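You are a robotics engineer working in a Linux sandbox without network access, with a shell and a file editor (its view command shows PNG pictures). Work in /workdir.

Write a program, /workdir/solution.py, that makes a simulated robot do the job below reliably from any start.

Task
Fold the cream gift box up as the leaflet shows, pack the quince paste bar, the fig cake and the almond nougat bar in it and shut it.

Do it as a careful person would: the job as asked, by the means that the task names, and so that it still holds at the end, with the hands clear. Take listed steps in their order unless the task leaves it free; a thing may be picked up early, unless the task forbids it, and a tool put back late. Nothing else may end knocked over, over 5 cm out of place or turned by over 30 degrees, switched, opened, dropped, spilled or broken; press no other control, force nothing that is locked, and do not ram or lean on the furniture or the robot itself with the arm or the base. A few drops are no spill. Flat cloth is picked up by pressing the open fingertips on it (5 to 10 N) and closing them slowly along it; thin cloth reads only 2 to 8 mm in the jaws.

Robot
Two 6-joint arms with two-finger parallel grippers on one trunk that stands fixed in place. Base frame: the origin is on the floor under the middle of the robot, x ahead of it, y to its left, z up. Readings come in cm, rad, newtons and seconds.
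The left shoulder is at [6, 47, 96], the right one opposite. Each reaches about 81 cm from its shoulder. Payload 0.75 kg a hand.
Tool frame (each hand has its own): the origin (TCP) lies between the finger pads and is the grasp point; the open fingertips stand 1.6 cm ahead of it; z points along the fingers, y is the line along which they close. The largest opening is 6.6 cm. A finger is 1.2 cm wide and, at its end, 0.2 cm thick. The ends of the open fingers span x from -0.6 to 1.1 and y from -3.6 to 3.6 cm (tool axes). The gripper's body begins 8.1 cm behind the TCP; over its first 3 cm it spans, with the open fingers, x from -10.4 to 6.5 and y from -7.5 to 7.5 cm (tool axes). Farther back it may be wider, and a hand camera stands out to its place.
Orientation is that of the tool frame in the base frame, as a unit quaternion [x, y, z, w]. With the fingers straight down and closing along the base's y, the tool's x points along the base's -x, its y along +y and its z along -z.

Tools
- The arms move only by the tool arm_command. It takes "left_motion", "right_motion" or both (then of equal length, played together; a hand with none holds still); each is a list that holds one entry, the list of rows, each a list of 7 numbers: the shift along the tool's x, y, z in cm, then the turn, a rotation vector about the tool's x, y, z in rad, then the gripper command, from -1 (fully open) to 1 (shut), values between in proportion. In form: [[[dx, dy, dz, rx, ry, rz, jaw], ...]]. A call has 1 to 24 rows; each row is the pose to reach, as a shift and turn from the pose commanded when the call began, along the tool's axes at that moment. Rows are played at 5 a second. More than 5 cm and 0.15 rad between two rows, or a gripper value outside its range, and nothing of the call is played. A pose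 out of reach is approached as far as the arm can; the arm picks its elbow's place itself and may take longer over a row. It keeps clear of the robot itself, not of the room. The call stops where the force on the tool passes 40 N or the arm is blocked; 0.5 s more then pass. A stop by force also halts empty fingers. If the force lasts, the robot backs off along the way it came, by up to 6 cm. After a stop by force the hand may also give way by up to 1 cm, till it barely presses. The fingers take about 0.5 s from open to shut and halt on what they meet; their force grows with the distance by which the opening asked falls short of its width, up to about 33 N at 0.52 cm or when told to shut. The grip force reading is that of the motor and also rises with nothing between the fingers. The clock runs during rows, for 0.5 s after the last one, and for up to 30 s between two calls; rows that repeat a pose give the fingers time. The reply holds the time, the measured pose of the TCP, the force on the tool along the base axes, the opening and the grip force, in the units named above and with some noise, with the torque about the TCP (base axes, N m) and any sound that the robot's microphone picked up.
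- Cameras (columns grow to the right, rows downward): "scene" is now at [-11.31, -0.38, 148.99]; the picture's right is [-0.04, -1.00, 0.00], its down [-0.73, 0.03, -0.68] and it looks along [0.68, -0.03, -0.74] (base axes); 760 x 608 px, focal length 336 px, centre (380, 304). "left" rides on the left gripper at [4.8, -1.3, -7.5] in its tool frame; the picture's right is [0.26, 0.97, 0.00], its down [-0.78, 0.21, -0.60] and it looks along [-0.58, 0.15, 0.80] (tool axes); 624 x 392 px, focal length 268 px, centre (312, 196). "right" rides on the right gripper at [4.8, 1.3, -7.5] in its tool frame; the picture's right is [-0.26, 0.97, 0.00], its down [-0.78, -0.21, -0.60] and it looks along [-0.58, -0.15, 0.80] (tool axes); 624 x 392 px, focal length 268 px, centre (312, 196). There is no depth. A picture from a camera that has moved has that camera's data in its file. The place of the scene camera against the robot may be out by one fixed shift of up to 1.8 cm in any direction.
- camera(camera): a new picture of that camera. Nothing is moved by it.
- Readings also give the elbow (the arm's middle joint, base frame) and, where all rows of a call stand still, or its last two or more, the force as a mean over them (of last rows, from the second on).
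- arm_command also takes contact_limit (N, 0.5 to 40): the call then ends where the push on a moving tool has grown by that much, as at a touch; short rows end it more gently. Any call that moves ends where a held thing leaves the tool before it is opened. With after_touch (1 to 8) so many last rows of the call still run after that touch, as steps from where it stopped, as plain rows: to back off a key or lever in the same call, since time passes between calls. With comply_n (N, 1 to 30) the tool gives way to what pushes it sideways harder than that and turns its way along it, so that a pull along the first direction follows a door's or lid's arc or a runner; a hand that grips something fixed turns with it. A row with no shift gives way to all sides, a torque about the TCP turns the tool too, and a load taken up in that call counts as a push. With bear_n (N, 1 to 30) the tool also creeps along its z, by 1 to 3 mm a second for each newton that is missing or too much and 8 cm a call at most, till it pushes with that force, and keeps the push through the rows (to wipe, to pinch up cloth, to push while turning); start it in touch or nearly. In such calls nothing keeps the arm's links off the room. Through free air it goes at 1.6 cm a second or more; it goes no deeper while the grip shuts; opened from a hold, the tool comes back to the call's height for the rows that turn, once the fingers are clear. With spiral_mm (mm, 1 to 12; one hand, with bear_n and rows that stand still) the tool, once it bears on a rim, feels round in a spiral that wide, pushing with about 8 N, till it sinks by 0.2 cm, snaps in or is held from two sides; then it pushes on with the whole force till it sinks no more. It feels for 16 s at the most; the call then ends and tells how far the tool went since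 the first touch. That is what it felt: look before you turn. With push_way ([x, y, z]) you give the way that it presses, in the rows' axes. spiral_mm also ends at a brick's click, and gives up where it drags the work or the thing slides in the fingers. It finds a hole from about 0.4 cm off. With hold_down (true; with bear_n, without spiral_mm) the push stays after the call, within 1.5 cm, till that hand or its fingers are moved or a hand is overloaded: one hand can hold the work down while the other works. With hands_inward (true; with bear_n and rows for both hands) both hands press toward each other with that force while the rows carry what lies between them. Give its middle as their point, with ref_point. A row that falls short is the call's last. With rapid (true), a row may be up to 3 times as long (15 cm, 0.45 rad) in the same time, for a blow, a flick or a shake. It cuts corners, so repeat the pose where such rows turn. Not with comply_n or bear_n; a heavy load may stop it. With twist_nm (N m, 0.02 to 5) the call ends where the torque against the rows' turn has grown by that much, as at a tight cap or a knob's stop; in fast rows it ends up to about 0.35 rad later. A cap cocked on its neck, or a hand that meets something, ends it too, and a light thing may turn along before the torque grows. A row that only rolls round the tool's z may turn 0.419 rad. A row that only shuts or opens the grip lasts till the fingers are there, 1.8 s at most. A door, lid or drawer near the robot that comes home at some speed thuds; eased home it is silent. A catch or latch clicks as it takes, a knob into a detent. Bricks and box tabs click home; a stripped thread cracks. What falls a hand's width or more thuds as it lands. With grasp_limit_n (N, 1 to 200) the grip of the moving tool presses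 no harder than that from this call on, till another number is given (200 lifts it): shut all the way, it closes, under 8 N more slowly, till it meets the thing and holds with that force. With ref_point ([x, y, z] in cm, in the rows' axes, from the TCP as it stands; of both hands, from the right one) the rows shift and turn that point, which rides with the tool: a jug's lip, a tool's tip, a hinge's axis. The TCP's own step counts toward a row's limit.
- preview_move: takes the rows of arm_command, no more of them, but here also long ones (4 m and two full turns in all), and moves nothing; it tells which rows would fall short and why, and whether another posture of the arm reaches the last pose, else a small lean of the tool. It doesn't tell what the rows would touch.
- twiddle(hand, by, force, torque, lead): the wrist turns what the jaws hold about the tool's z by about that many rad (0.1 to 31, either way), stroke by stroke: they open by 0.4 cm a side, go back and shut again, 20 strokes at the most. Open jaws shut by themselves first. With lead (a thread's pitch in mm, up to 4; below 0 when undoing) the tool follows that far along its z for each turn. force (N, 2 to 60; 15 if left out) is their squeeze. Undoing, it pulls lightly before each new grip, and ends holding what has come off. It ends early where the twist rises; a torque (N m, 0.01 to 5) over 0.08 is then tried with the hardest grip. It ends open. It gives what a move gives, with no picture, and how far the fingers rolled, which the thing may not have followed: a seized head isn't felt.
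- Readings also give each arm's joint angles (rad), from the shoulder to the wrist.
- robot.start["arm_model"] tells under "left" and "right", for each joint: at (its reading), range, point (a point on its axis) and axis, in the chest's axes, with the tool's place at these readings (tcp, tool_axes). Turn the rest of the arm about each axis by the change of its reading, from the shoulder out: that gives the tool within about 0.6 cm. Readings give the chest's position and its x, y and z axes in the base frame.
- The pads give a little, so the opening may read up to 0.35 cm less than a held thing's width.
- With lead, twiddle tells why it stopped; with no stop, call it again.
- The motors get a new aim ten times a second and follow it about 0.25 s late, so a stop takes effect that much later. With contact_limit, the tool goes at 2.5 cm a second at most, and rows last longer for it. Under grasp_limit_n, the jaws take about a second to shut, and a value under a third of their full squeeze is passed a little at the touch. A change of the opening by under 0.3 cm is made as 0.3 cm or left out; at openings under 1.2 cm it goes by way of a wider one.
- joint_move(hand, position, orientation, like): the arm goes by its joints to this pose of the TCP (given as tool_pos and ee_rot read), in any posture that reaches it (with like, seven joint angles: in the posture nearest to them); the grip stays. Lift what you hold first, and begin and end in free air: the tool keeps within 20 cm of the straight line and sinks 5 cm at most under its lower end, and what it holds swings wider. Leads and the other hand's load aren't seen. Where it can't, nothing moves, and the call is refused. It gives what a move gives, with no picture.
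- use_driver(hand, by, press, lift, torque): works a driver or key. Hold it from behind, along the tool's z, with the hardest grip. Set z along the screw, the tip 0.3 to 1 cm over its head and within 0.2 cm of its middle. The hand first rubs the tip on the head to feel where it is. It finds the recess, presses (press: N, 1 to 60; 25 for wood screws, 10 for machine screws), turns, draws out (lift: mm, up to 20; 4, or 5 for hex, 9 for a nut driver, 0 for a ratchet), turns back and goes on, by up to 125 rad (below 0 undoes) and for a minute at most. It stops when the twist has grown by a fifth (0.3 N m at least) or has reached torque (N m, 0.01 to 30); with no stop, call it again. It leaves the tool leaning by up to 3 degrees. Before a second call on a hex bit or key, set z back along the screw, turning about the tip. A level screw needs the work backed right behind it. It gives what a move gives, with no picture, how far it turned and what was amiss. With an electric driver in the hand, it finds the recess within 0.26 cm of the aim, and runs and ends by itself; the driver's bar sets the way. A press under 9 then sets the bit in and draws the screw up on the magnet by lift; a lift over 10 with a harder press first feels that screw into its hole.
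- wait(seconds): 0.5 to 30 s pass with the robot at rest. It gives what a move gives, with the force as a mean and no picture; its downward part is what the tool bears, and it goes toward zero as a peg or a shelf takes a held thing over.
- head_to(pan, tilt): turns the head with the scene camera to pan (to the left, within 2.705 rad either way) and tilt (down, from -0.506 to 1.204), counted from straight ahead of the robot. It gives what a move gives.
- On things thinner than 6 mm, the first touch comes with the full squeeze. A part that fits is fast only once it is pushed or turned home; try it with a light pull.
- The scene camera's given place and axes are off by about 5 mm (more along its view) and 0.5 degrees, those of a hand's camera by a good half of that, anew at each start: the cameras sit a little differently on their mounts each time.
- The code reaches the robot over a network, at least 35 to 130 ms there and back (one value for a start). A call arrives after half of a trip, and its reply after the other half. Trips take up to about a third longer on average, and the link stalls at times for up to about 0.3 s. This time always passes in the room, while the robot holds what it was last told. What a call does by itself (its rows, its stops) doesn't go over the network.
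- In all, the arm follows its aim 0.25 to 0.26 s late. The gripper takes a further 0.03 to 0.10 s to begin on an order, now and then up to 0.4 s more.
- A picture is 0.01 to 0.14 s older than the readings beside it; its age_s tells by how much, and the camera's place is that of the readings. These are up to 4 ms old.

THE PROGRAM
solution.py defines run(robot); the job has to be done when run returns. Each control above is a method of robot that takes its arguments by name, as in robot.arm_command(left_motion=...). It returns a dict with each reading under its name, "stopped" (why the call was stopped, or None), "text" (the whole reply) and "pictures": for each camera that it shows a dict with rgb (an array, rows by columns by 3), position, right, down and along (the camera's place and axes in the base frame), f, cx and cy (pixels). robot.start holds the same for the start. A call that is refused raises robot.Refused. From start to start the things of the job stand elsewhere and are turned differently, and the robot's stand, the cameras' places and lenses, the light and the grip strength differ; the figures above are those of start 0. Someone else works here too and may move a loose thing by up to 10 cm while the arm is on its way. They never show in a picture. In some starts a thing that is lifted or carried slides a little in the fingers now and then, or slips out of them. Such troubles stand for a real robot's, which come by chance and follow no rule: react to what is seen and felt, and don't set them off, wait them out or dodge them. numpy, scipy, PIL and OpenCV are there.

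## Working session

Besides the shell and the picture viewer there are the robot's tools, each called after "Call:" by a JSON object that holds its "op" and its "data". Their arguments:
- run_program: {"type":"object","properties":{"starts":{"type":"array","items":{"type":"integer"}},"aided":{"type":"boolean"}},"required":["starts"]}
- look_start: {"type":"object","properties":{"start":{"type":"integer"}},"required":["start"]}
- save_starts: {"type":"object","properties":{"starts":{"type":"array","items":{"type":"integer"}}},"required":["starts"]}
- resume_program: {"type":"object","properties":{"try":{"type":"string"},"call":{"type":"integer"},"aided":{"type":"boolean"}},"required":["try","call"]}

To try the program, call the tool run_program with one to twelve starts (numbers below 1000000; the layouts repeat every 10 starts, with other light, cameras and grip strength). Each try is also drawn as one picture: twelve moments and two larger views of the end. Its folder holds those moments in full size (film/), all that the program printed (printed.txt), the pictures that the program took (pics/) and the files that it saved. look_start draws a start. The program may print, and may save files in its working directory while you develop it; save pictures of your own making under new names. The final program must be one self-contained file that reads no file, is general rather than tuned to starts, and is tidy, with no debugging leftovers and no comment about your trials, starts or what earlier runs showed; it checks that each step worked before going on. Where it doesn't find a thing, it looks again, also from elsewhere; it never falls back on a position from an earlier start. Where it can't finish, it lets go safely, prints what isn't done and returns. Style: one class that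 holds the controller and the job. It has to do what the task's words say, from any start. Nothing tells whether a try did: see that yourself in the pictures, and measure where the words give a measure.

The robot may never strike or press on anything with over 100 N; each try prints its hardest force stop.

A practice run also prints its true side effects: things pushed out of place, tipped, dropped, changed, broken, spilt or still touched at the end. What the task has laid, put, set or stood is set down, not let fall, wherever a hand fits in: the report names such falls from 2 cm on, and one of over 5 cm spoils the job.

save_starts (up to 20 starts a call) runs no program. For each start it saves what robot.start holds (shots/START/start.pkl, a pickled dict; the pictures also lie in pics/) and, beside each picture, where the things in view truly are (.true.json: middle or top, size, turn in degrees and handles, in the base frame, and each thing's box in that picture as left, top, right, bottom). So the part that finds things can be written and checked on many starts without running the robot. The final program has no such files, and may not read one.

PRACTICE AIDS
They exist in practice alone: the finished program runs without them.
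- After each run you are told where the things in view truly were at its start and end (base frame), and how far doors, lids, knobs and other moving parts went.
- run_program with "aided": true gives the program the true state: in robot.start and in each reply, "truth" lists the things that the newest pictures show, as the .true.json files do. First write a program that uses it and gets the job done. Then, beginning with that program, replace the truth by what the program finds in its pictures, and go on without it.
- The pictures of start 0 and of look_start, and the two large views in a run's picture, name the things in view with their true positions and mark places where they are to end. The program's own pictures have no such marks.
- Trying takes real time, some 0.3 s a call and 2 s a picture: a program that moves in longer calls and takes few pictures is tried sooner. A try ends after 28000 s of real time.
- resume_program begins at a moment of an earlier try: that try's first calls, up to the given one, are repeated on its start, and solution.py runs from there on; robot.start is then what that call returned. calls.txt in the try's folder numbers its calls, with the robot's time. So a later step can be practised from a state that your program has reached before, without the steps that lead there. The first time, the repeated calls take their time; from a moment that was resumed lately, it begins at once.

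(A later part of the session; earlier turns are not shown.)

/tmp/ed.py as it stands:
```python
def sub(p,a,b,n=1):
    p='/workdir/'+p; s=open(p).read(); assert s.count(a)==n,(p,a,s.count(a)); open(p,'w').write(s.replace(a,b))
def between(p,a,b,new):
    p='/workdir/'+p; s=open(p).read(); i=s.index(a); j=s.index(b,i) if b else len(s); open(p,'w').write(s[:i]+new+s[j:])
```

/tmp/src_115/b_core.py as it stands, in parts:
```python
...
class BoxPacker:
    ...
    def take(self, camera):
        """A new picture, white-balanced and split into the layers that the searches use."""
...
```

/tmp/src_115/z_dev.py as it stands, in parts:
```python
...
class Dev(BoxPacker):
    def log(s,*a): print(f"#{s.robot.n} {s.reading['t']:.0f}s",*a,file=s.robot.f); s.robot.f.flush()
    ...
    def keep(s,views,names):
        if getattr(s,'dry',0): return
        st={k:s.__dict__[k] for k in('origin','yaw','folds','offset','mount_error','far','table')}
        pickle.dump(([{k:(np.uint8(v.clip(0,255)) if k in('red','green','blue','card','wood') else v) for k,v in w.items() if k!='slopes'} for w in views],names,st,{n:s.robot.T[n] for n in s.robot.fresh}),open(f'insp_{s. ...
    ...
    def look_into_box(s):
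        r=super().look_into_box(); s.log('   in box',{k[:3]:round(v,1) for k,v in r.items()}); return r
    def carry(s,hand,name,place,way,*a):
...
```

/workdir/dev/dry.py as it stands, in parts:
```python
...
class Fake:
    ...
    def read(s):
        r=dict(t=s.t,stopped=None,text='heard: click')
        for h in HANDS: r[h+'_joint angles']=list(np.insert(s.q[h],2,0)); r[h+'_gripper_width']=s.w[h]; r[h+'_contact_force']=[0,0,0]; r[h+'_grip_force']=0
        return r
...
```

Call:
{"op": "run_program", "data": {"starts": [80,81,82,83,84,85,86,87,88,89], "aided": false}}

```text
start 80: the program ran to its end; ended at 965 s after 531 calls; force stops 0; side effects: none; picture: runs/115_start80/film.png
truly, at the start (base frame, cm): cream gift box middle [48.4, -1.8, 74.1], turned 120.0 degrees; quince paste bar middle [40.0, 30.3, 75.0], turned 85.0 degrees; cream gift box inside top [48.1, -2.0, 74.3], turned 120.0 degrees; fig cake middle [51.2, 41.6, 75.0], turned -37.0 degrees; almond nougat bar middle [66.9, -39.6, 75.0], turned 100.0 degrees; cream gift box right inner wall middle [38.9, 14.5, 74.1], turned to 0.0 degrees (shut 90.0, open 0.0); cream gift box right wall top middle [40.3, 11.9, 74.1], turned to 0.0 degrees (shut 90.0, open 0.0); cream gift box right outer wall middle [41.9, 9.4, 74.1], turned to 0.0 degrees (shut 90.0, open 0.0); cream gift box right front ear middle [49.2, 13.1, 74.1], turned to -0.0 degrees (shut 90.0, open 0.0); cream gift box right back ear middle [35.0, 4.8, 74.1], turned to 0.0 degrees (shut 90.0, open 0.0); cream gift box right lid wing middle [28.3, -0.7, 74.1], turned to 0.0 degrees (shut 90.0, open 0.0); cream gift box lid middle [34.1, -10.3, 74.1], turned to -0.0 degrees (shut 90.0, open 0.0);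 cream gift box tuck flap middle [27.3, -14.2, 74.1], turned to -0.0 degrees (shut 90.0, open 0.0); cream gift box back wall middle [41.2, -6.1, 74.1], turned to -0.0 degrees (shut 90.0, open 0.0); cream gift box front wall middle [55.7, 2.4, 74.1], turned to 0.0 degrees (shut 90.0, open 0.0); cream gift box left lid wing middle [39.6, -19.9, 74.1], turned to 0.0 degrees (shut 90.0, open 0.0)
truly, at the end (base frame, cm): cream gift box right wall top middle [37.7, -10.2, 79.4], turned to 92.8 degrees (shut 90.0, open 0.0); cream gift box left wall top middle [38.1, 9.8, 79.4], turned to 93.7 degrees (shut 90.0, open 0.0); cream gift box right outer wall middle [37.7, -10.6, 76.8], turned to 89.5 degrees (shut 90.0, open 0.0); cream gift box left outer wall middle [38.2, 10.1, 76.8], turned to 89.5 degrees (shut 90.0, open 0.0); cream gift box right inner wall middle [37.7, -9.9, 76.8], turned to 86.5 degrees (shut 90.0, open 0.0); cream gift box left inner wall middle [38.1, 9.4, 76.8], turned to 85.5 degrees (shut 90.0, open 0.0); cream gift box left lid wing middle [38.1, 8.7, 77.3], turned to 99.0 degrees (shut 90.0, open 0.0)
truly, parts that move: cream gift box right inner wall turns from 90 (shut) to 0 (open) degrees: 0 at the start, -0.1 to 111.6 on the way, 86.5 at the end; cream gift box right wall top turns from 90 (shut) to 0 (open) degrees: 0 at the start, -0.1 to 99.3 on the way, 92.8 at the end; cream gift box right outer wall turns from 90 (shut) to 0 (open) degrees: 0 at the start, -0.1 to 90.5 on the way, 89.5 at the end; cream gift box right front ear turns from 90 (shut) to 0 (open) degrees: -0 at the start, -2.6 to 159.1 on the way, 89.5 at the end; cream gift box right back ear turns from 90 (shut) to 0 (open) degrees: 0 at the start, -62.3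 to 153.9 on the way, 89.5 at the end; cream gift box right lid wing turns from 90 (shut) to 0 (open) degrees: 0 at the start, -1.5 to 172 on the way, 95.1 at the end; cream gift box lid turns from 90 (shut) to 0 (open) degrees: -0 at the start, -0 to 91.5 on the way, 91.5 at the end; cream gift box tuck flap turns from 90 (shut) to 0 (open) degrees: -0 at the start, -1.7 to 117.3 on the way, 88 at the end
The box is folded, packed and shut.

start 81: the program ran to its end; ended at 944 s after 526 calls; force stops 0; side effects: none; picture: runs/115_start81/film.png
truly, at the start (base frame, cm): cream gift box middle [47.6, -7.7, 74.1], turned 72.0 degrees; quince paste bar middle [32.7, 29.9, 75.0], turned -76.0 degrees; cream gift box inside top [47.2, -7.5, 74.3], turned 72.0 degrees; fig cake middle [44.8, 33.4, 75.0], turned -57.0 degrees; almond nougat bar middle [34.9, -42.9, 75.0], turned -22.0 degrees; cream gift box right lid wing middle [35.0, 8.0, 74.1], turned to 0.0 degrees (shut 90.0, open 0.0); cream gift box right back ear middle [43.5, 6.8, 74.1], turned to 0.0 degrees (shut 90.0, open 0.0); cream gift box left back ear middle [35.9, -17.1, 74.1], turned to 0.0 degrees (shut 90.0, open 0.0); cream gift box left wall top middle [42.7, -22.9, 74.1], turned to 0.0 degrees (shut 90.0, open 0.0); cream gift box left outer wall middle [43.7, -20.0, 74.1], turned to -0.0 degrees (shut 90.0, open 0.0); cream gift box left inner wall middle [41.9, -25.7, 74.1], turned to 0.0 degrees (shut 90.0, open 0.0); cream gift box tuck flap middle [24.2, -0.2, 74.1], turned to -0.0 degrees (shut 90.0, open 0.0); cream gift box lid middle [31.7, -2.6, 74.1], turned to -0.0 degrees (shut 90.0, open 0.0); cream gift box left lid wing middle [28.2, -13.2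, 74.1], turned to 0.0 degrees (shut 90.0, open 0.0); cream gift box back wall middle [39.6, -5.1, 74.1], turned to -0.0 degrees (shut 90.0, open 0.0); cream gift box left front ear middle [51.7, -22.1, 74.1], turned to -0.0 degrees (shut 90.0, open 0.0)
truly, at the end (base frame, cm): cream gift box right wall top middle [37.0, -11.3, 79.4], turned to 92.7 degrees (shut 90.0, open 0.0); cream gift box right outer wall middle [37.0, -11.6, 76.8], turned to 89.5 degrees (shut 90.0, open 0.0); cream gift box right inner wall middle [37.0, -10.9, 76.8], turned to 86.6 degrees (shut 90.0, open 0.0); cream gift box left wall top middle [37.8, 8.7, 79.4], turned to 93.6 degrees (shut 90.0, open 0.0); cream gift box left outer wall middle [37.9, 9.1, 76.8], turned to 89.5 degrees (shut 90.0, open 0.0); cream gift box left inner wall middle [37.8, 8.4, 76.8], turned to 85.6 degrees (shut 90.0, open 0.0); cream gift box left lid wing middle [37.8, 7.6, 77.3], turned to 99.1 degrees (shut 90.0, open 0.0)
truly, parts that move: cream gift box right lid wing turns from 90 (shut) to 0 (open) degrees: 0 at the start, -1.5 to 172 on the way, 96 at the end; cream gift box right back ear turns from 90 (shut) to 0 (open) degrees: 0 at the start, -57.7 to 153.7 on the way, 89.5 at the end; cream gift box left back ear turns from 90 (shut) to 0 (open) degrees: 0 at the start, -31.4 to 157.3 on the way, 89.5 at the end; cream gift box left wall top turns from 90 (shut) to 0 (open) degrees: 0 at the start, 0 to 96.8 on the way, 93.6 at the end; cream gift box left outer wall turns from 90 (shut) to 0 (open) degrees: -0 at the start, -0 to 90.6 on the way, 89.5 at the end; cream gift box left inner wall turns from 90 (shut) to 0 (open) degrees: 0 at the start, 0 to 111.5 on the way, 85.6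 at the end; cream gift box tuck flap turns from 90 (shut) to 0 (open) degrees: -0 at the start, -1.6 to 115 on the way, 88.3 at the end; cream gift box lid turns from 90 (shut) to 0 (open) degrees: -0 at the start, -0 to 91.2 on the way, 91.2 at the end
The box is folded, packed and shut.

start 82: the program ran to its end; ended at 900 s after 512 calls; force stops 0; side effects: none; picture: runs/115_start82/film.png
truly, at the start (base frame, cm): cream gift box middle [36.6, -7.9, 74.1], turned -44.0 degrees; quince paste bar middle [27.1, 31.3, 75.0], turned 73.0 degrees; cream gift box inside top [36.8, -7.6, 74.3], turned -44.0 degrees; fig cake middle [53.3, 30.1, 75.0], turned 14.0 degrees; almond nougat bar middle [26.2, -26.9, 75.0], turned -43.0 degrees; cream gift box left lid wing middle [40.3, 11.9, 74.1], turned to 0.0 degrees (shut 90.0, open 0.0); cream gift box front wall middle [30.7, -13.9, 74.1], turned to 0.0 degrees (shut 90.0, open 0.0); cream gift box left back ear middle [33.3, 6.8, 74.1], turned to 0.0 degrees (shut 90.0, open 0.0); cream gift box back wall middle [42.4, -1.8, 74.1], turned to -0.0 degrees (shut 90.0, open 0.0); cream gift box left outer wall middle [27.2, 1.2, 74.1], turned to -0.0 degrees (shut 90.0, open 0.0); cream gift box left front ear middle [21.8, -5.1, 74.1], turned to -0.0 degrees (shut 90.0, open 0.0); cream gift box right outer wall middle [45.9, -16.9, 74.1], turned to -0.0 degrees (shut 90.0, open 0.0); cream gift box right front ear middle [39.8, -22.5, 74.1], turned to -0.0 degrees (shut 90.0, open 0.0); cream gift box lid middle [48.2, 4.1, 74.1], turned to -0.0 degrees (shut 90.0, open 0.0); cream gift box left wall top middle [25.1, 3.3, 74.1], turned to 0.0 degrees (shut 90.0, open 0.0); cream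 gift box tuck flap middle [53.7, 9.7, 74.1], turned to -0.0 degrees (shut 90.0, open 0.0)
truly, at the end (base frame, cm): cream gift box left wall top middle [37.5, 10.8, 79.4], turned to 92.7 degrees (shut 90.0, open 0.0); cream gift box right wall top middle [37.2, -9.2, 79.4], turned to 92.7 degrees (shut 90.0, open 0.0); cream gift box left outer wall middle [37.6, 11.2, 76.8], turned to 89.5 degrees (shut 90.0, open 0.0); cream gift box right outer wall middle [37.2, -9.5, 76.8], turned to 89.5 degrees (shut 90.0, open 0.0); cream gift box left inner wall middle [37.5, 10.5, 76.8], turned to 86.6 degrees (shut 90.0, open 0.0); cream gift box left lid wing middle [37.5, 9.7, 77.3], turned to 98.5 degrees (shut 90.0, open 0.0); cream gift box right inner wall middle [37.2, -8.8, 76.8], turned to 86.5 degrees (shut 90.0, open 0.0)
truly, parts that move: cream gift box left lid wing turns from 90 (shut) to 0 (open) degrees: 0 at the start, -4.7 to 172 on the way, 98.5 at the end; cream gift box front wall turns from 90 (shut) to 0 (open) degrees: 0 at the start, 0 to 137.9 on the way, 89.3 at the end; cream gift box left back ear turns from 90 (shut) to 0 (open) degrees: 0 at the start, -32.9 to 156.1 on the way, 89.5 at the end; cream gift box back wall turns from 90 (shut) to 0 (open) degrees: -0 at the start, -0 to 91.5 on the way, 90.9 at the end; cream gift box left outer wall turns from 90 (shut) to 0 (open) degrees: -0 at the start, -0 to 90.6 on the way, 89.5 at the end; cream gift box left front ear turns from 90 (shut) to 0 (open) degrees: -0 at the start, -2.9 to 150.6 on the way, 89.5 at the end; cream gift box right outer wall turns from 90 (shut) to 0 (open) degrees: -0 at the start, -0.1 to 90.5 on the way, 89.5 at the end; cream gift box right front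 ear turns from 90 (shut) to 0 (open) degrees: -0 at the start, -2.5 to 150.4 on the way, 89.5 at the end
The box is folded, packed and shut.

start 83: the program ran to its end; ended at 902 s after 515 calls; force stops 0; side effects: none; picture: runs/115_start83/film.png
truly, at the start (base frame, cm): cream gift box middle [30.9, 16.6, 74.1], turned -117.0 degrees; quince paste bar middle [55.1, 33.1, 75.0], turned -3.0 degrees; cream gift box inside top [31.3, 16.5, 74.3], turned -117.0 degrees; fig cake middle [33.7, 40.4, 75.0], turned 36.0 degrees; almond nougat bar middle [23.1, -28.1, 75.0], turned 67.0 degrees; cream gift box right back ear middle [32.6, 1.7, 74.1], turned to 0.0 degrees (shut 90.0, open 0.0); cream gift box right outer wall middle [25.0, 5.0, 74.1], turned to -0.0 degrees (shut 90.0, open 0.0); cream gift box right wall top middle [23.7, 2.4, 74.1], turned to 0.0 degrees (shut 90.0, open 0.0); cream gift box right inner wall middle [22.4, -0.2, 74.1], turned to 0.0 degrees (shut 90.0, open 0.0); cream gift box right lid wing middle [40.9, -0.9, 74.1], turned to 0.0 degrees (shut 90.0, open 0.0); cream gift box back wall middle [38.4, 12.9, 74.1], turned to -0.0 degrees (shut 90.0, open 0.0); cream gift box lid middle [45.8, 9.1, 74.1], turned to -0.0 degrees (shut 90.0, open 0.0); cream gift box front wall middle [23.4, 20.4, 74.1], turned to 0.0 degrees (shut 90.0, open 0.0); cream gift box tuck flap middle [52.8, 5.6, 74.1], turned to -0.0 degrees (shut 90.0, open 0.0); cream gift box left inner wall middle [39.4, 33.5, 74.1], turned to 0.0 degrees (shut 90.0, open 0.0); cream gift box left wall top middle [38.1, 30.9, 74.1], turned to 0.0 degrees (shut 90.0, open 0.0)
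truly, at the end (base frame, cm): cream gift box right wall top middle [37.1, -10.0, 79.4], turned to 93.5 degrees (shut 90.0, open 0.0); cream gift box left wall top middle [37.3, 10.1, 79.4], turned to 92.8 degrees (shut 90.0, open 0.0); cream gift box right outer wall middle [37.1, -10.3, 76.8], turned to 89.5 degrees (shut 90.0, open 0.0); cream gift box left outer wall middle [37.3, 10.4, 76.8], turned to 89.5 degrees (shut 90.0, open 0.0); cream gift box right inner wall middle [37.1, -9.6, 76.8], turned to 85.7 degrees (shut 90.0, open 0.0); cream gift box left inner wall middle [37.3, 9.7, 76.8], turned to 86.4 degrees (shut 90.0, open 0.0); cream gift box left lid wing middle [37.2, 9.0, 77.3], turned to 98.2 degrees (shut 90.0, open 0.0)
truly, parts that move: cream gift box right back ear turns from 90 (shut) to 0 (open) degrees: 0 at the start, -64.1 to 154.4 on the way, 89.5 at the end; cream gift box right outer wall turns from 90 (shut) to 0 (open) degrees: -0 at the start, -0.1 to 90.5 on the way, 89.5 at the end; cream gift box right wall top turns from 90 (shut) to 0 (open) degrees: 0 at the start, -0.1 to 98.5 on the way, 93.5 at the end; cream gift box right inner wall turns from 90 (shut) to 0 (open) degrees: 0 at the start, 0 to 110.7 on the way, 85.7 at the end; cream gift box right lid wing turns from 90 (shut) to 0 (open) degrees: 0 at the start, -1.5 to 172 on the way, 95.1 at the end; cream gift box back wall turns from 90 (shut) to 0 (open) degrees: -0 at the start, -0 to 91.5 on the way, 91.3 at the end; cream gift box lid turns from 90 (shut) to 0 (open) degrees: -0 at the start, -0.3 to 91 on the way, 91 at the end; cream gift box front wall turns from 90 (shut) to 0 (open) degrees: 0 at the start, 0 to 137.4 on the way, 89.1 at the end
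The box is folded, packed and shut.

start 84: the program ran to its end; ended at 947 s after 514 calls; force stops 0; side effects: none; picture: runs/115_start84/film.png
truly, at the start (base frame, cm): cream gift box middle [41.7, 4.0, 74.1], turned 58.0 degrees; quince paste bar middle [36.4, 33.7, 75.0], turned -92.0 degrees; cream gift box inside top [41.4, 4.2, 74.3], turned 58.0 degrees; fig cake middle [47.3, 35.9, 75.0], turned 32.0 degrees; almond nougat bar middle [36.7, -27.5, 75.0], turned 77.0 degrees; cream gift box right lid wing middle [33.5, 22.4, 74.1], turned to 0.0 degrees (shut 90.0, open 0.0); cream gift box left back ear middle [28.1, -2.1, 74.1], turned to 0.0 degrees (shut 90.0, open 0.0); cream gift box right back ear middle [41.4, 19.0, 74.1], turned to 0.0 degrees (shut 90.0, open 0.0); cream gift box left outer wall middle [34.8, -7.0, 74.1], turned to -0.0 degrees (shut 90.0, open 0.0); cream gift box left wall top middle [33.2, -9.5, 74.1], turned to 0.0 degrees (shut 90.0, open 0.0); cream gift box left inner wall middle [31.6, -12.0, 74.1], turned to 0.0 degrees (shut 90.0, open 0.0); cream gift box left lid wing middle [21.6, 3.6, 74.1], turned to 0.0 degrees (shut 90.0, open 0.0); cream gift box lid middle [27.7, 12.9, 74.1], turned to -0.0 degrees (shut 90.0, open 0.0); cream gift box tuck flap middle [21.0, 17.1, 74.1], turned to -0.0 degrees (shut 90.0, open 0.0); cream gift box back wall middle [34.6, 8.5, 74.1], turned to -0.0 degrees (shut 90.0, open 0.0); cream gift box left front ear middle [42.0, -11.0, 74.1], turned to -0.0 degrees (shut 90.0, open 0.0)
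truly, at the end (base frame, cm): cream gift box right wall top middle [37.1, -10.2, 79.4], turned to 93.4 degrees (shut 90.0, open 0.0); cream gift box left wall top middle [37.3, 9.8, 79.4], turned to 92.7 degrees (shut 90.0, open 0.0); cream gift box right outer wall middle [37.1, -10.6, 76.8], turned to 89.5 degrees (shut 90.0, open 0.0); cream gift box right inner wall middle [37.1, -9.9, 76.8], turned to 85.8 degrees (shut 90.0, open 0.0); cream gift box left outer wall middle [37.3, 10.1, 76.8], turned to 89.5 degrees (shut 90.0, open 0.0); cream gift box left inner wall middle [37.3, 9.4, 76.8], turned to 86.5 degrees (shut 90.0, open 0.0); cream gift box left lid wing middle [37.3, 8.7, 77.3], turned to 98.1 degrees (shut 90.0, open 0.0)
truly, parts that move: cream gift box right lid wing turns from 90 (shut) to 0 (open) degrees: 0 at the start, -1.5 to 172 on the way, 95.2 at the end; cream gift box left back ear turns from 90 (shut) to 0 (open) degrees: 0 at the start, -34.3 to 155.8 on the way, 89.5 at the end; cream gift box right back ear turns from 90 (shut) to 0 (open) degrees: 0 at the start, -62.2 to 155.6 on the way, 89.5 at the end; cream gift box left outer wall turns from 90 (shut) to 0 (open) degrees: -0 at the start, -0.7 to 90.6 on the way, 89.5 at the end; cream gift box left wall top turns from 90 (shut) to 0 (open) degrees: 0 at the start, 0 to 98.7 on the way, 92.7 at the end; cream gift box left inner wall turns from 90 (shut) to 0 (open) degrees: 0 at the start, 0 to 110.5 on the way, 86.5 at the end; cream gift box left lid wing turns from 90 (shut) to 0 (open) degrees: 0 at the start, -4.4 to 172 on the way, 98.1 at the end; cream gift box lid turns from 90 (shut) to 0 (open) degrees: -0 at the start, -0 to 91.4 on the way, 91.4 at the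 end
The box is folded, packed and shut.

start 85: the program ran to its end; ended at 970 s after 528 calls; force stops 0; side effects: none; picture: runs/115_start85/film.png
truly, at the start (base frame, cm): cream gift box middle [48.5, 5.8, 74.1], turned 57.0 degrees; quince paste bar middle [44.3, 40.0, 75.0], turned -64.0 degrees; cream gift box inside top [48.2, 6.0, 74.3], turned 57.0 degrees; fig cake middle [32.2, 31.6, 75.0], turned 17.0 degrees; almond nougat bar middle [43.9, -26.6, 75.0], turned 55.0 degrees; cream gift box right lid wing middle [40.5, 24.3, 74.1], turned to 0.0 degrees (shut 90.0, open 0.0); cream gift box right back ear middle [48.4, 20.8, 74.1], turned to 0.0 degrees (shut 90.0, open 0.0); cream gift box tuck flap middle [28.0, 19.2, 74.1], turned to -0.0 degrees (shut 90.0, open 0.0); cream gift box left back ear middle [34.8, -0.2, 74.1], turned to 0.0 degrees (shut 90.0, open 0.0); cream gift box lid middle [34.6, 14.9, 74.1], turned to -0.0 degrees (shut 90.0, open 0.0); cream gift box right inner wall middle [58.8, 21.7, 74.1], turned to 0.0 degrees (shut 90.0, open 0.0); cream gift box left inner wall middle [38.2, -10.0, 74.1], turned to 0.0 degrees (shut 90.0, open 0.0); cream gift box right wall top middle [57.3, 19.2, 74.1], turned to 0.0 degrees (shut 90.0, open 0.0); cream gift box left wall top middle [39.8, -7.6, 74.1], turned to 0.0 degrees (shut 90.0, open 0.0); cream gift box right outer wall middle [55.6, 16.7, 74.1], turned to -0.0 degrees (shut 90.0, open 0.0); cream gift box left lid wing middle [28.4, 5.6, 74.1], turned to 0.0 degrees (shut 90.0, open 0.0)
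truly, at the end (base frame, cm): cream gift box left wall top middle [37.6, 10.3, 79.4], turned to 92.9 degrees (shut 90.0, open 0.0); cream gift box right wall top middle [37.9, -9.8, 79.4], turned to 93.1 degrees (shut 90.0, open 0.0); cream gift box left outer wall middle [37.6, 10.6, 76.8], turned to 89.5 degrees (shut 90.0, open 0.0); cream gift box left inner wall middle [37.6, 9.9, 76.8], turned to 86.4 degrees (shut 90.0, open 0.0); cream gift box right outer wall middle [37.9, -10.1, 76.8], turned to 89.5 degrees (shut 90.0, open 0.0); cream gift box left lid wing middle [37.6, 9.1, 77.3], turned to 99.3 degrees (shut 90.0, open 0.0); cream gift box right inner wall middle [37.8, -9.4, 76.8], turned to 86.1 degrees (shut 90.0, open 0.0)
truly, parts that move: cream gift box right lid wing turns from 90 (shut) to 0 (open) degrees: 0 at the start, -1.5 to 172 on the way, 95.2 at the end; cream gift box right back ear turns from 90 (shut) to 0 (open) degrees: 0 at the start, -57.9 to 156.5 on the way, 89.5 at the end; cream gift box tuck flap turns from 90 (shut) to 0 (open) degrees: -0 at the start, -1.5 to 115.8 on the way, 88.4 at the end; cream gift box left back ear turns from 90 (shut) to 0 (open) degrees: 0 at the start, -31.7 to 156 on the way, 89.5 at the end; cream gift box lid turns from 90 (shut) to 0 (open) degrees: -0 at the start, -0.3 to 91.1 on the way, 91.1 at the end; cream gift box right inner wall turns from 90 (shut) to 0 (open) degrees: 0 at the start, -0.1 to 111.4 on the way, 86.1 at the end; cream gift box left inner wall turns from 90 (shut) to 0 (open) degrees: 0 at the start, 0 to 111.6 on the way, 86.4 at the end; cream gift box right wall top turns from 90 (shut) to 0 (open) degrees: 0 at the start, 0 to 98.3 on the way, 93.1 at the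 end
The box is folded, packed and shut.

start 86: the program ran to its end; ended at 923 s after 515 calls; force stops 0; side effects: none; picture: runs/115_start86/film.png
truly, at the start (base frame, cm): cream gift box middle [31.7, 9.9, 74.1], turned -87.0 degrees; quince paste bar middle [37.3, 34.9, 75.0], turned -173.0 degrees; cream gift box inside top [32.1, 9.9, 74.3], turned -87.0 degrees; fig cake middle [52.8, 33.3, 75.0], turned 13.0 degrees; almond nougat bar middle [44.0, -31.8, 75.0], turned -18.0 degrees; cream gift box right wall top middle [32.4, -6.1, 74.1], turned to 0.0 degrees (shut 90.0, open 0.0); cream gift box right outer wall middle [32.3, -3.1, 74.1], turned to -0.0 degrees (shut 90.0, open 0.0); cream gift box right inner wall middle [32.6, -9.0, 74.1], turned to 0.0 degrees (shut 90.0, open 0.0); cream gift box right back ear middle [40.5, -2.2, 74.1], turned to 0.0 degrees (shut 90.0, open 0.0); cream gift box right front ear middle [24.0, -3.0, 74.1], turned to -0.0 degrees (shut 90.0, open 0.0); cream gift box left inner wall middle [30.8, 28.8, 74.1], turned to 0.0 degrees (shut 90.0, open 0.0); cream gift box left wall top middle [30.9, 25.8, 74.1], turned to 0.0 degrees (shut 90.0, open 0.0); cream gift box left back ear middle [39.3, 22.8, 74.1], turned to 0.0 degrees (shut 90.0, open 0.0); cream gift box right lid wing middle [49.0, -0.4, 74.1], turned to 0.0 degrees (shut 90.0, open 0.0); cream gift box left outer wall middle [31.0, 22.9, 74.1], turned to -0.0 degrees (shut 90.0, open 0.0); cream gift box back wall middle [40.1, 10.3, 74.1], turned to -0.0 degrees (shut 90.0, open 0.0)
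truly, at the end (base frame, cm): cream gift box right wall top middle [37.4, -10.2, 79.4], turned to 93.4 degrees (shut 90.0, open 0.0); cream gift box left wall top middle [37.5, 9.9, 79.4], turned to 92.6 degrees (shut 90.0, open 0.0); cream gift box right outer wall middle [37.4, -10.5, 76.8], turned to 89.5 degrees (shut 90.0, open 0.0); cream gift box left outer wall middle [37.5, 10.2, 76.8], turned to 89.5 degrees (shut 90.0, open 0.0); cream gift box right inner wall middle [37.4, -9.8, 76.8], turned to 85.8 degrees (shut 90.0, open 0.0); cream gift box left inner wall middle [37.5, 9.5, 76.8], turned to 86.6 degrees (shut 90.0, open 0.0); cream gift box left lid wing middle [37.5, 8.7, 77.3], turned to 98.9 degrees (shut 90.0, open 0.0)
truly, parts that move: cream gift box right wall top turns from 90 (shut) to 0 (open) degrees: 0 at the start, -0.1 to 98 on the way, 93.4 at the end; cream gift box right outer wall turns from 90 (shut) to 0 (open) degrees: -0 at the start, -0.1 to 90.5 on the way, 89.5 at the end; cream gift box right inner wall turns from 90 (shut) to 0 (open) degrees: 0 at the start, 0 to 111.2 on the way, 85.8 at the end; cream gift box right back ear turns from 90 (shut) to 0 (open) degrees: 0 at the start, -59.5 to 155.6 on the way, 89.5 at the end; cream gift box right front ear turns from 90 (shut) to 0 (open) degrees: -0 at the start, -3.1 to 148.9 on the way, 89.5 at the end; cream gift box left inner wall turns from 90 (shut) to 0 (open) degrees: 0 at the start, 0 to 111.2 on the way, 86.6 at the end; cream gift box left wall top turns from 90 (shut) to 0 (open) degrees: 0 at the start, 0 to 97.8 on the way, 92.6 at the end; cream gift box left back ear turns from 90 (shut) to 0 (open) degrees: 0 at the start, -32.6 to 154 on the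 way, 89.5 at the end
The box is folded, packed and shut.

start 87: the program ran to its end; ended at 937 s after 525 calls; force stops 0; side effects: none; picture: runs/115_start87/film.png
truly, at the start (base frame, cm): cream gift box middle [37.3, -10.1, 74.1], turned -60.0 degrees; quince paste bar middle [36.7, 33.9, 75.0], turned -105.0 degrees; cream gift box inside top [37.6, -9.9, 74.3], turned -60.0 degrees; fig cake middle [46.9, 31.6, 75.0], turned 27.0 degrees; almond nougat bar middle [30.0, -37.5, 75.0], turned -171.0 degrees; cream gift box front wall middle [30.1, -14.3, 74.1], turned to 0.0 degrees (shut 90.0, open 0.0); cream gift box right front ear middle [36.4, -25.0, 74.1], turned to -0.0 degrees (shut 90.0, open 0.0); cream gift box left front ear middle [23.9, -3.4, 74.1], turned to -0.0 degrees (shut 90.0, open 0.0); cream gift box back wall middle [44.6, -5.8, 74.1], turned to -0.0 degrees (shut 90.0, open 0.0); cream gift box right outer wall middle [43.8, -21.3, 74.1], turned to -0.0 degrees (shut 90.0, open 0.0); cream gift box left outer wall middle [30.8, 1.2, 74.1], turned to -0.0 degrees (shut 90.0, open 0.0); cream gift box right wall top middle [45.3, -23.9, 74.1], turned to 0.0 degrees (shut 90.0, open 0.0); cream gift box left wall top middle [29.3, 3.8, 74.1], turned to 0.0 degrees (shut 90.0, open 0.0); cream gift box right back ear middle [50.7, -16.7, 74.1], turned to 0.0 degrees (shut 90.0, open 0.0); cream gift box left back ear middle [38.2, 4.9, 74.1], turned to 0.0 degrees (shut 90.0, open 0.0); cream gift box right inner wall middle [46.8, -26.4, 74.1], turned to 0.0 degrees (shut 90.0, open 0.0)
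truly, at the end (base frame, cm): cream gift box right wall top middle [37.5, -10.0, 79.4], turned to 93.5 degrees (shut 90.0, open 0.0); cream gift box left wall top middle [37.9, 10.0, 79.4], turned to 93.5 degrees (shut 90.0, open 0.0); cream gift box right outer wall middle [37.5, -10.4, 76.8], turned to 89.5 degrees (shut 90.0, open 0.0); cream gift box right inner wall middle [37.6, -9.6, 76.8], turned to 85.7 degrees (shut 90.0, open 0.0); cream gift box left outer wall middle [37.9, 10.3, 76.8], turned to 89.5 degrees (shut 90.0, open 0.0); cream gift box left inner wall middle [37.9, 9.6, 76.8], turned to 85.7 degrees (shut 90.0, open 0.0); cream gift box left lid wing middle [37.9, 8.9, 77.3], turned to 98.9 degrees (shut 90.0, open 0.0)
truly, parts that move: cream gift box front wall turns from 90 (shut) to 0 (open) degrees: 0 at the start, 0 to 137.2 on the way, 89.2 at the end; cream gift box right front ear turns from 90 (shut) to 0 (open) degrees: -0 at the start, -1.9 to 153.3 on the way, 89.5 at the end; cream gift box left front ear turns from 90 (shut) to 0 (open) degrees: -0 at the start, -2.3 to 149.9 on the way, 89.5 at the end; cream gift box back wall turns from 90 (shut) to 0 (open) degrees: -0 at the start, -0 to 91.5 on the way, 91.2 at the end; cream gift box right outer wall turns from 90 (shut) to 0 (open) degrees: -0 at the start, -0.1 to 90.5 on the way, 89.5 at the end; cream gift box left outer wall turns from 90 (shut) to 0 (open) degrees: -0 at the start, -0.1 to 90.6 on the way, 89.5 at the end; cream gift box right wall top turns from 90 (shut) to 0 (open) degrees: 0 at the start, -0.1 to 98.3 on the way, 93.5 at the end; cream gift box left wall top turns from 90 (shut) to 0 (open) degrees: 0 at the start, 0 to 97.5 on the way,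 93.5 at the end
The box is folded, packed and shut.

start 88: the program ran to its end; ended at 922 s after 513 calls; force stops 0; side effects: none; picture: runs/115_start88/film.png
truly, at the start (base frame, cm): cream gift box middle [35.8, -1.9, 74.1], turned -126.0 degrees; quince paste bar middle [28.2, 29.0, 75.0], turned -36.0 degrees; cream gift box inside top [36.2, -2.1, 74.3], turned -126.0 degrees; fig cake middle [62.7, 31.7, 75.0], turned -33.0 degrees; almond nougat bar middle [37.6, -28.0, 75.0], turned 18.0 degrees; cream gift box left front ear middle [36.5, 13.1, 74.1], turned to -0.0 degrees (shut 90.0, open 0.0); cream gift box right outer wall middle [28.2, -12.4, 74.1], turned to -0.0 degrees (shut 90.0, open 0.0); cream gift box right back ear middle [35.2, -16.9, 74.1], turned to 0.0 degrees (shut 90.0, open 0.0); cream gift box back wall middle [42.7, -6.8, 74.1], turned to -0.0 degrees (shut 90.0, open 0.0); cream gift box left inner wall middle [46.9, 13.4, 74.1], turned to 0.0 degrees (shut 90.0, open 0.0); cream gift box right wall top middle [26.5, -14.9, 74.1], turned to 0.0 degrees (shut 90.0, open 0.0); cream gift box left wall top middle [45.2, 11.1, 74.1], turned to 0.0 degrees (shut 90.0, open 0.0); cream gift box left outer wall middle [43.4, 8.6, 74.1], turned to -0.0 degrees (shut 90.0, open 0.0); cream gift box right front ear middle [21.8, -7.2, 74.1], turned to -0.0 degrees (shut 90.0, open 0.0); cream gift box right inner wall middle [24.8, -17.2, 74.1], turned to 0.0 degrees (shut 90.0, open 0.0); cream gift box front wall middle [29.0, 3.0, 74.1], turned to 0.0 degrees (shut 90.0, open 0.0)
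truly, at the end (base frame, cm): cream gift box left wall top middle [38.5, 10.7, 79.4], turned to 92.8 degrees (shut 90.0, open 0.0); cream gift box right wall top middle [37.2, -9.3, 79.4], turned to 93.2 degrees (shut 90.0, open 0.0); cream gift box left outer wall middle [38.6, 11.1, 76.8], turned to 89.5 degrees (shut 90.0, open 0.0); cream gift box left inner wall middle [38.5, 10.3, 76.8], turned to 86.4 degrees (shut 90.0, open 0.0); cream gift box left lid wing middle [38.5, 9.6, 77.3], turned to 98.6 degrees (shut 90.0, open 0.0); cream gift box right outer wall middle [37.2, -9.6, 76.8], turned to 89.5 degrees (shut 90.0, open 0.0); cream gift box right inner wall middle [37.3, -8.9, 76.8], turned to 86.1 degrees (shut 90.0, open 0.0)
truly, parts that move: cream gift box left front ear turns from 90 (shut) to 0 (open) degrees: -0 at the start, -2.1 to 145.4 on the way, 89.5 at the end; cream gift box right outer wall turns from 90 (shut) to 0 (open) degrees: -0 at the start, -0.1 to 90.5 on the way, 89.5 at the end; cream gift box right back ear turns from 90 (shut) to 0 (open) degrees: 0 at the start, -59.9 to 156.2 on the way, 89.5 at the end; cream gift box back wall turns from 90 (shut) to 0 (open) degrees: -0 at the start, -0 to 91.5 on the way, 90.9 at the end; cream gift box left inner wall turns from 90 (shut) to 0 (open) degrees: 0 at the start, 0 to 110.6 on the way, 86.4 at the end; cream gift box right wall top turns from 90 (shut) to 0 (open) degrees: 0 at the start, -0.1 to 98.3 on the way, 93.2 at the end; cream gift box left wall top turns from 90 (shut) to 0 (open) degrees: 0 at the start, -0.1 to 98 on the way, 92.8 at the end; cream gift box left outer wall turns from 90 (shut) to 0 (open) degrees: -0 at the start, -0 to 90.5 on the way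, 89.5 at the end
The box is folded, packed and shut.

start 89: the program ran to its end; ended at 863 s after 493 calls; force stops 0; side effects: none; picture: runs/115_start89/film.png
truly, at the start (base frame, cm): cream gift box middle [32.5, 8.6, 74.1], turned -163.0 degrees; quince paste bar middle [30.5, 33.7, 75.0], turned -9.0 degrees; cream gift box inside top [32.6, 8.2, 74.3], turned -163.0 degrees; fig cake middle [51.5, 35.0, 75.0], turned -149.0 degrees; almond nougat bar middle [42.2, -29.0, 75.0], turned 20.0 degrees; cream gift box lid middle [37.5, -7.3, 74.1], turned to -0.0 degrees (shut 90.0, open 0.0); cream gift box back wall middle [35.0, 0.6, 74.1], turned to -0.0 degrees (shut 90.0, open 0.0); cream gift box right lid wing middle [26.9, -10.7, 74.1], turned to 0.0 degrees (shut 90.0, open 0.0); cream gift box tuck flap middle [39.8, -14.8, 74.1], turned to -0.0 degrees (shut 90.0, open 0.0); cream gift box left front ear middle [41.9, 20.3, 74.1], turned to -0.0 degrees (shut 90.0, open 0.0); cream gift box right back ear middle [23.0, -3.0, 74.1], turned to 0.0 degrees (shut 90.0, open 0.0); cream gift box left lid wing middle [48.1, -4.1, 74.1], turned to 0.0 degrees (shut 90.0, open 0.0); cream gift box left back ear middle [46.9, 4.5, 74.1], turned to 0.0 degrees (shut 90.0, open 0.0); cream gift box right outer wall middle [20.1, 4.7, 74.1], turned to -0.0 degrees (shut 90.0, open 0.0); cream gift box front wall middle [30.0, 16.6, 74.1], turned to 0.0 degrees (shut 90.0, open 0.0); cream gift box left wall top middle [47.7, 13.4, 74.1], turned to 0.0 degrees (shut 90.0, open 0.0)
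truly, at the end (base frame, cm): quince paste bar middle [34.5, 45.5, 75.0], turned 50.0 degrees; cream gift box left wall top middle [38.2, 10.4, 79.4], turned to 93.6 degrees (shut 90.0, open 0.0); cream gift box right wall top middle [38.0, -9.6, 79.4], turned to 93.8 degrees (shut 90.0, open 0.0); cream gift box left outer wall middle [38.2, 10.7, 76.8], turned to 89.5 degrees (shut 90.0, open 0.0); cream gift box left inner wall middle [38.2, 10.0, 76.8], turned to 85.6 degrees (shut 90.0, open 0.0); cream gift box right outer wall middle [38.0, -10.0, 76.8], turned to 89.5 degrees (shut 90.0, open 0.0); cream gift box left lid wing middle [38.2, 9.3, 77.3], turned to 98.5 degrees (shut 90.0, open 0.0); cream gift box right inner wall middle [38.0, -9.2, 76.8], turned to 85.4 degrees (shut 90.0, open 0.0)
truly, parts that move: cream gift box lid turns from 90 (shut) to 0 (open) degrees: -0 at the start, -2.9 to 91 on the way, 91 at the end; cream gift box back wall turns from 90 (shut) to 0 (open) degrees: -0 at the start, -0 to 91.5 on the way, 91.3 at the end; cream gift box right lid wing turns from 90 (shut) to 0 (open) degrees: 0 at the start, -1.5 to 172 on the way, 95.1 at the end; cream gift box tuck flap turns from 90 (shut) to 0 (open) degrees: -0 at the start, -1.3 to 117.5 on the way, 88.5 at the end; cream gift box left front ear turns from 90 (shut) to 0 (open) degrees: -0 at the start, -2.6 to 151.6 on the way, 89.5 at the end; cream gift box right back ear turns from 90 (shut) to 0 (open) degrees: 0 at the start, -61.1 to 156.3 on the way, 89.5 at the end; cream gift box left lid wing turns from 90 (shut) to 0 (open) degrees: 0 at the start, -4.4 to 172 on the way, 98.5 at the end; cream gift box left back ear turns from 90 (shut) to 0 (open) degrees: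 0 at the start, -33.7 to 157.7 on the way, 89.5 at the end
The box is folded, packed and shut.
```

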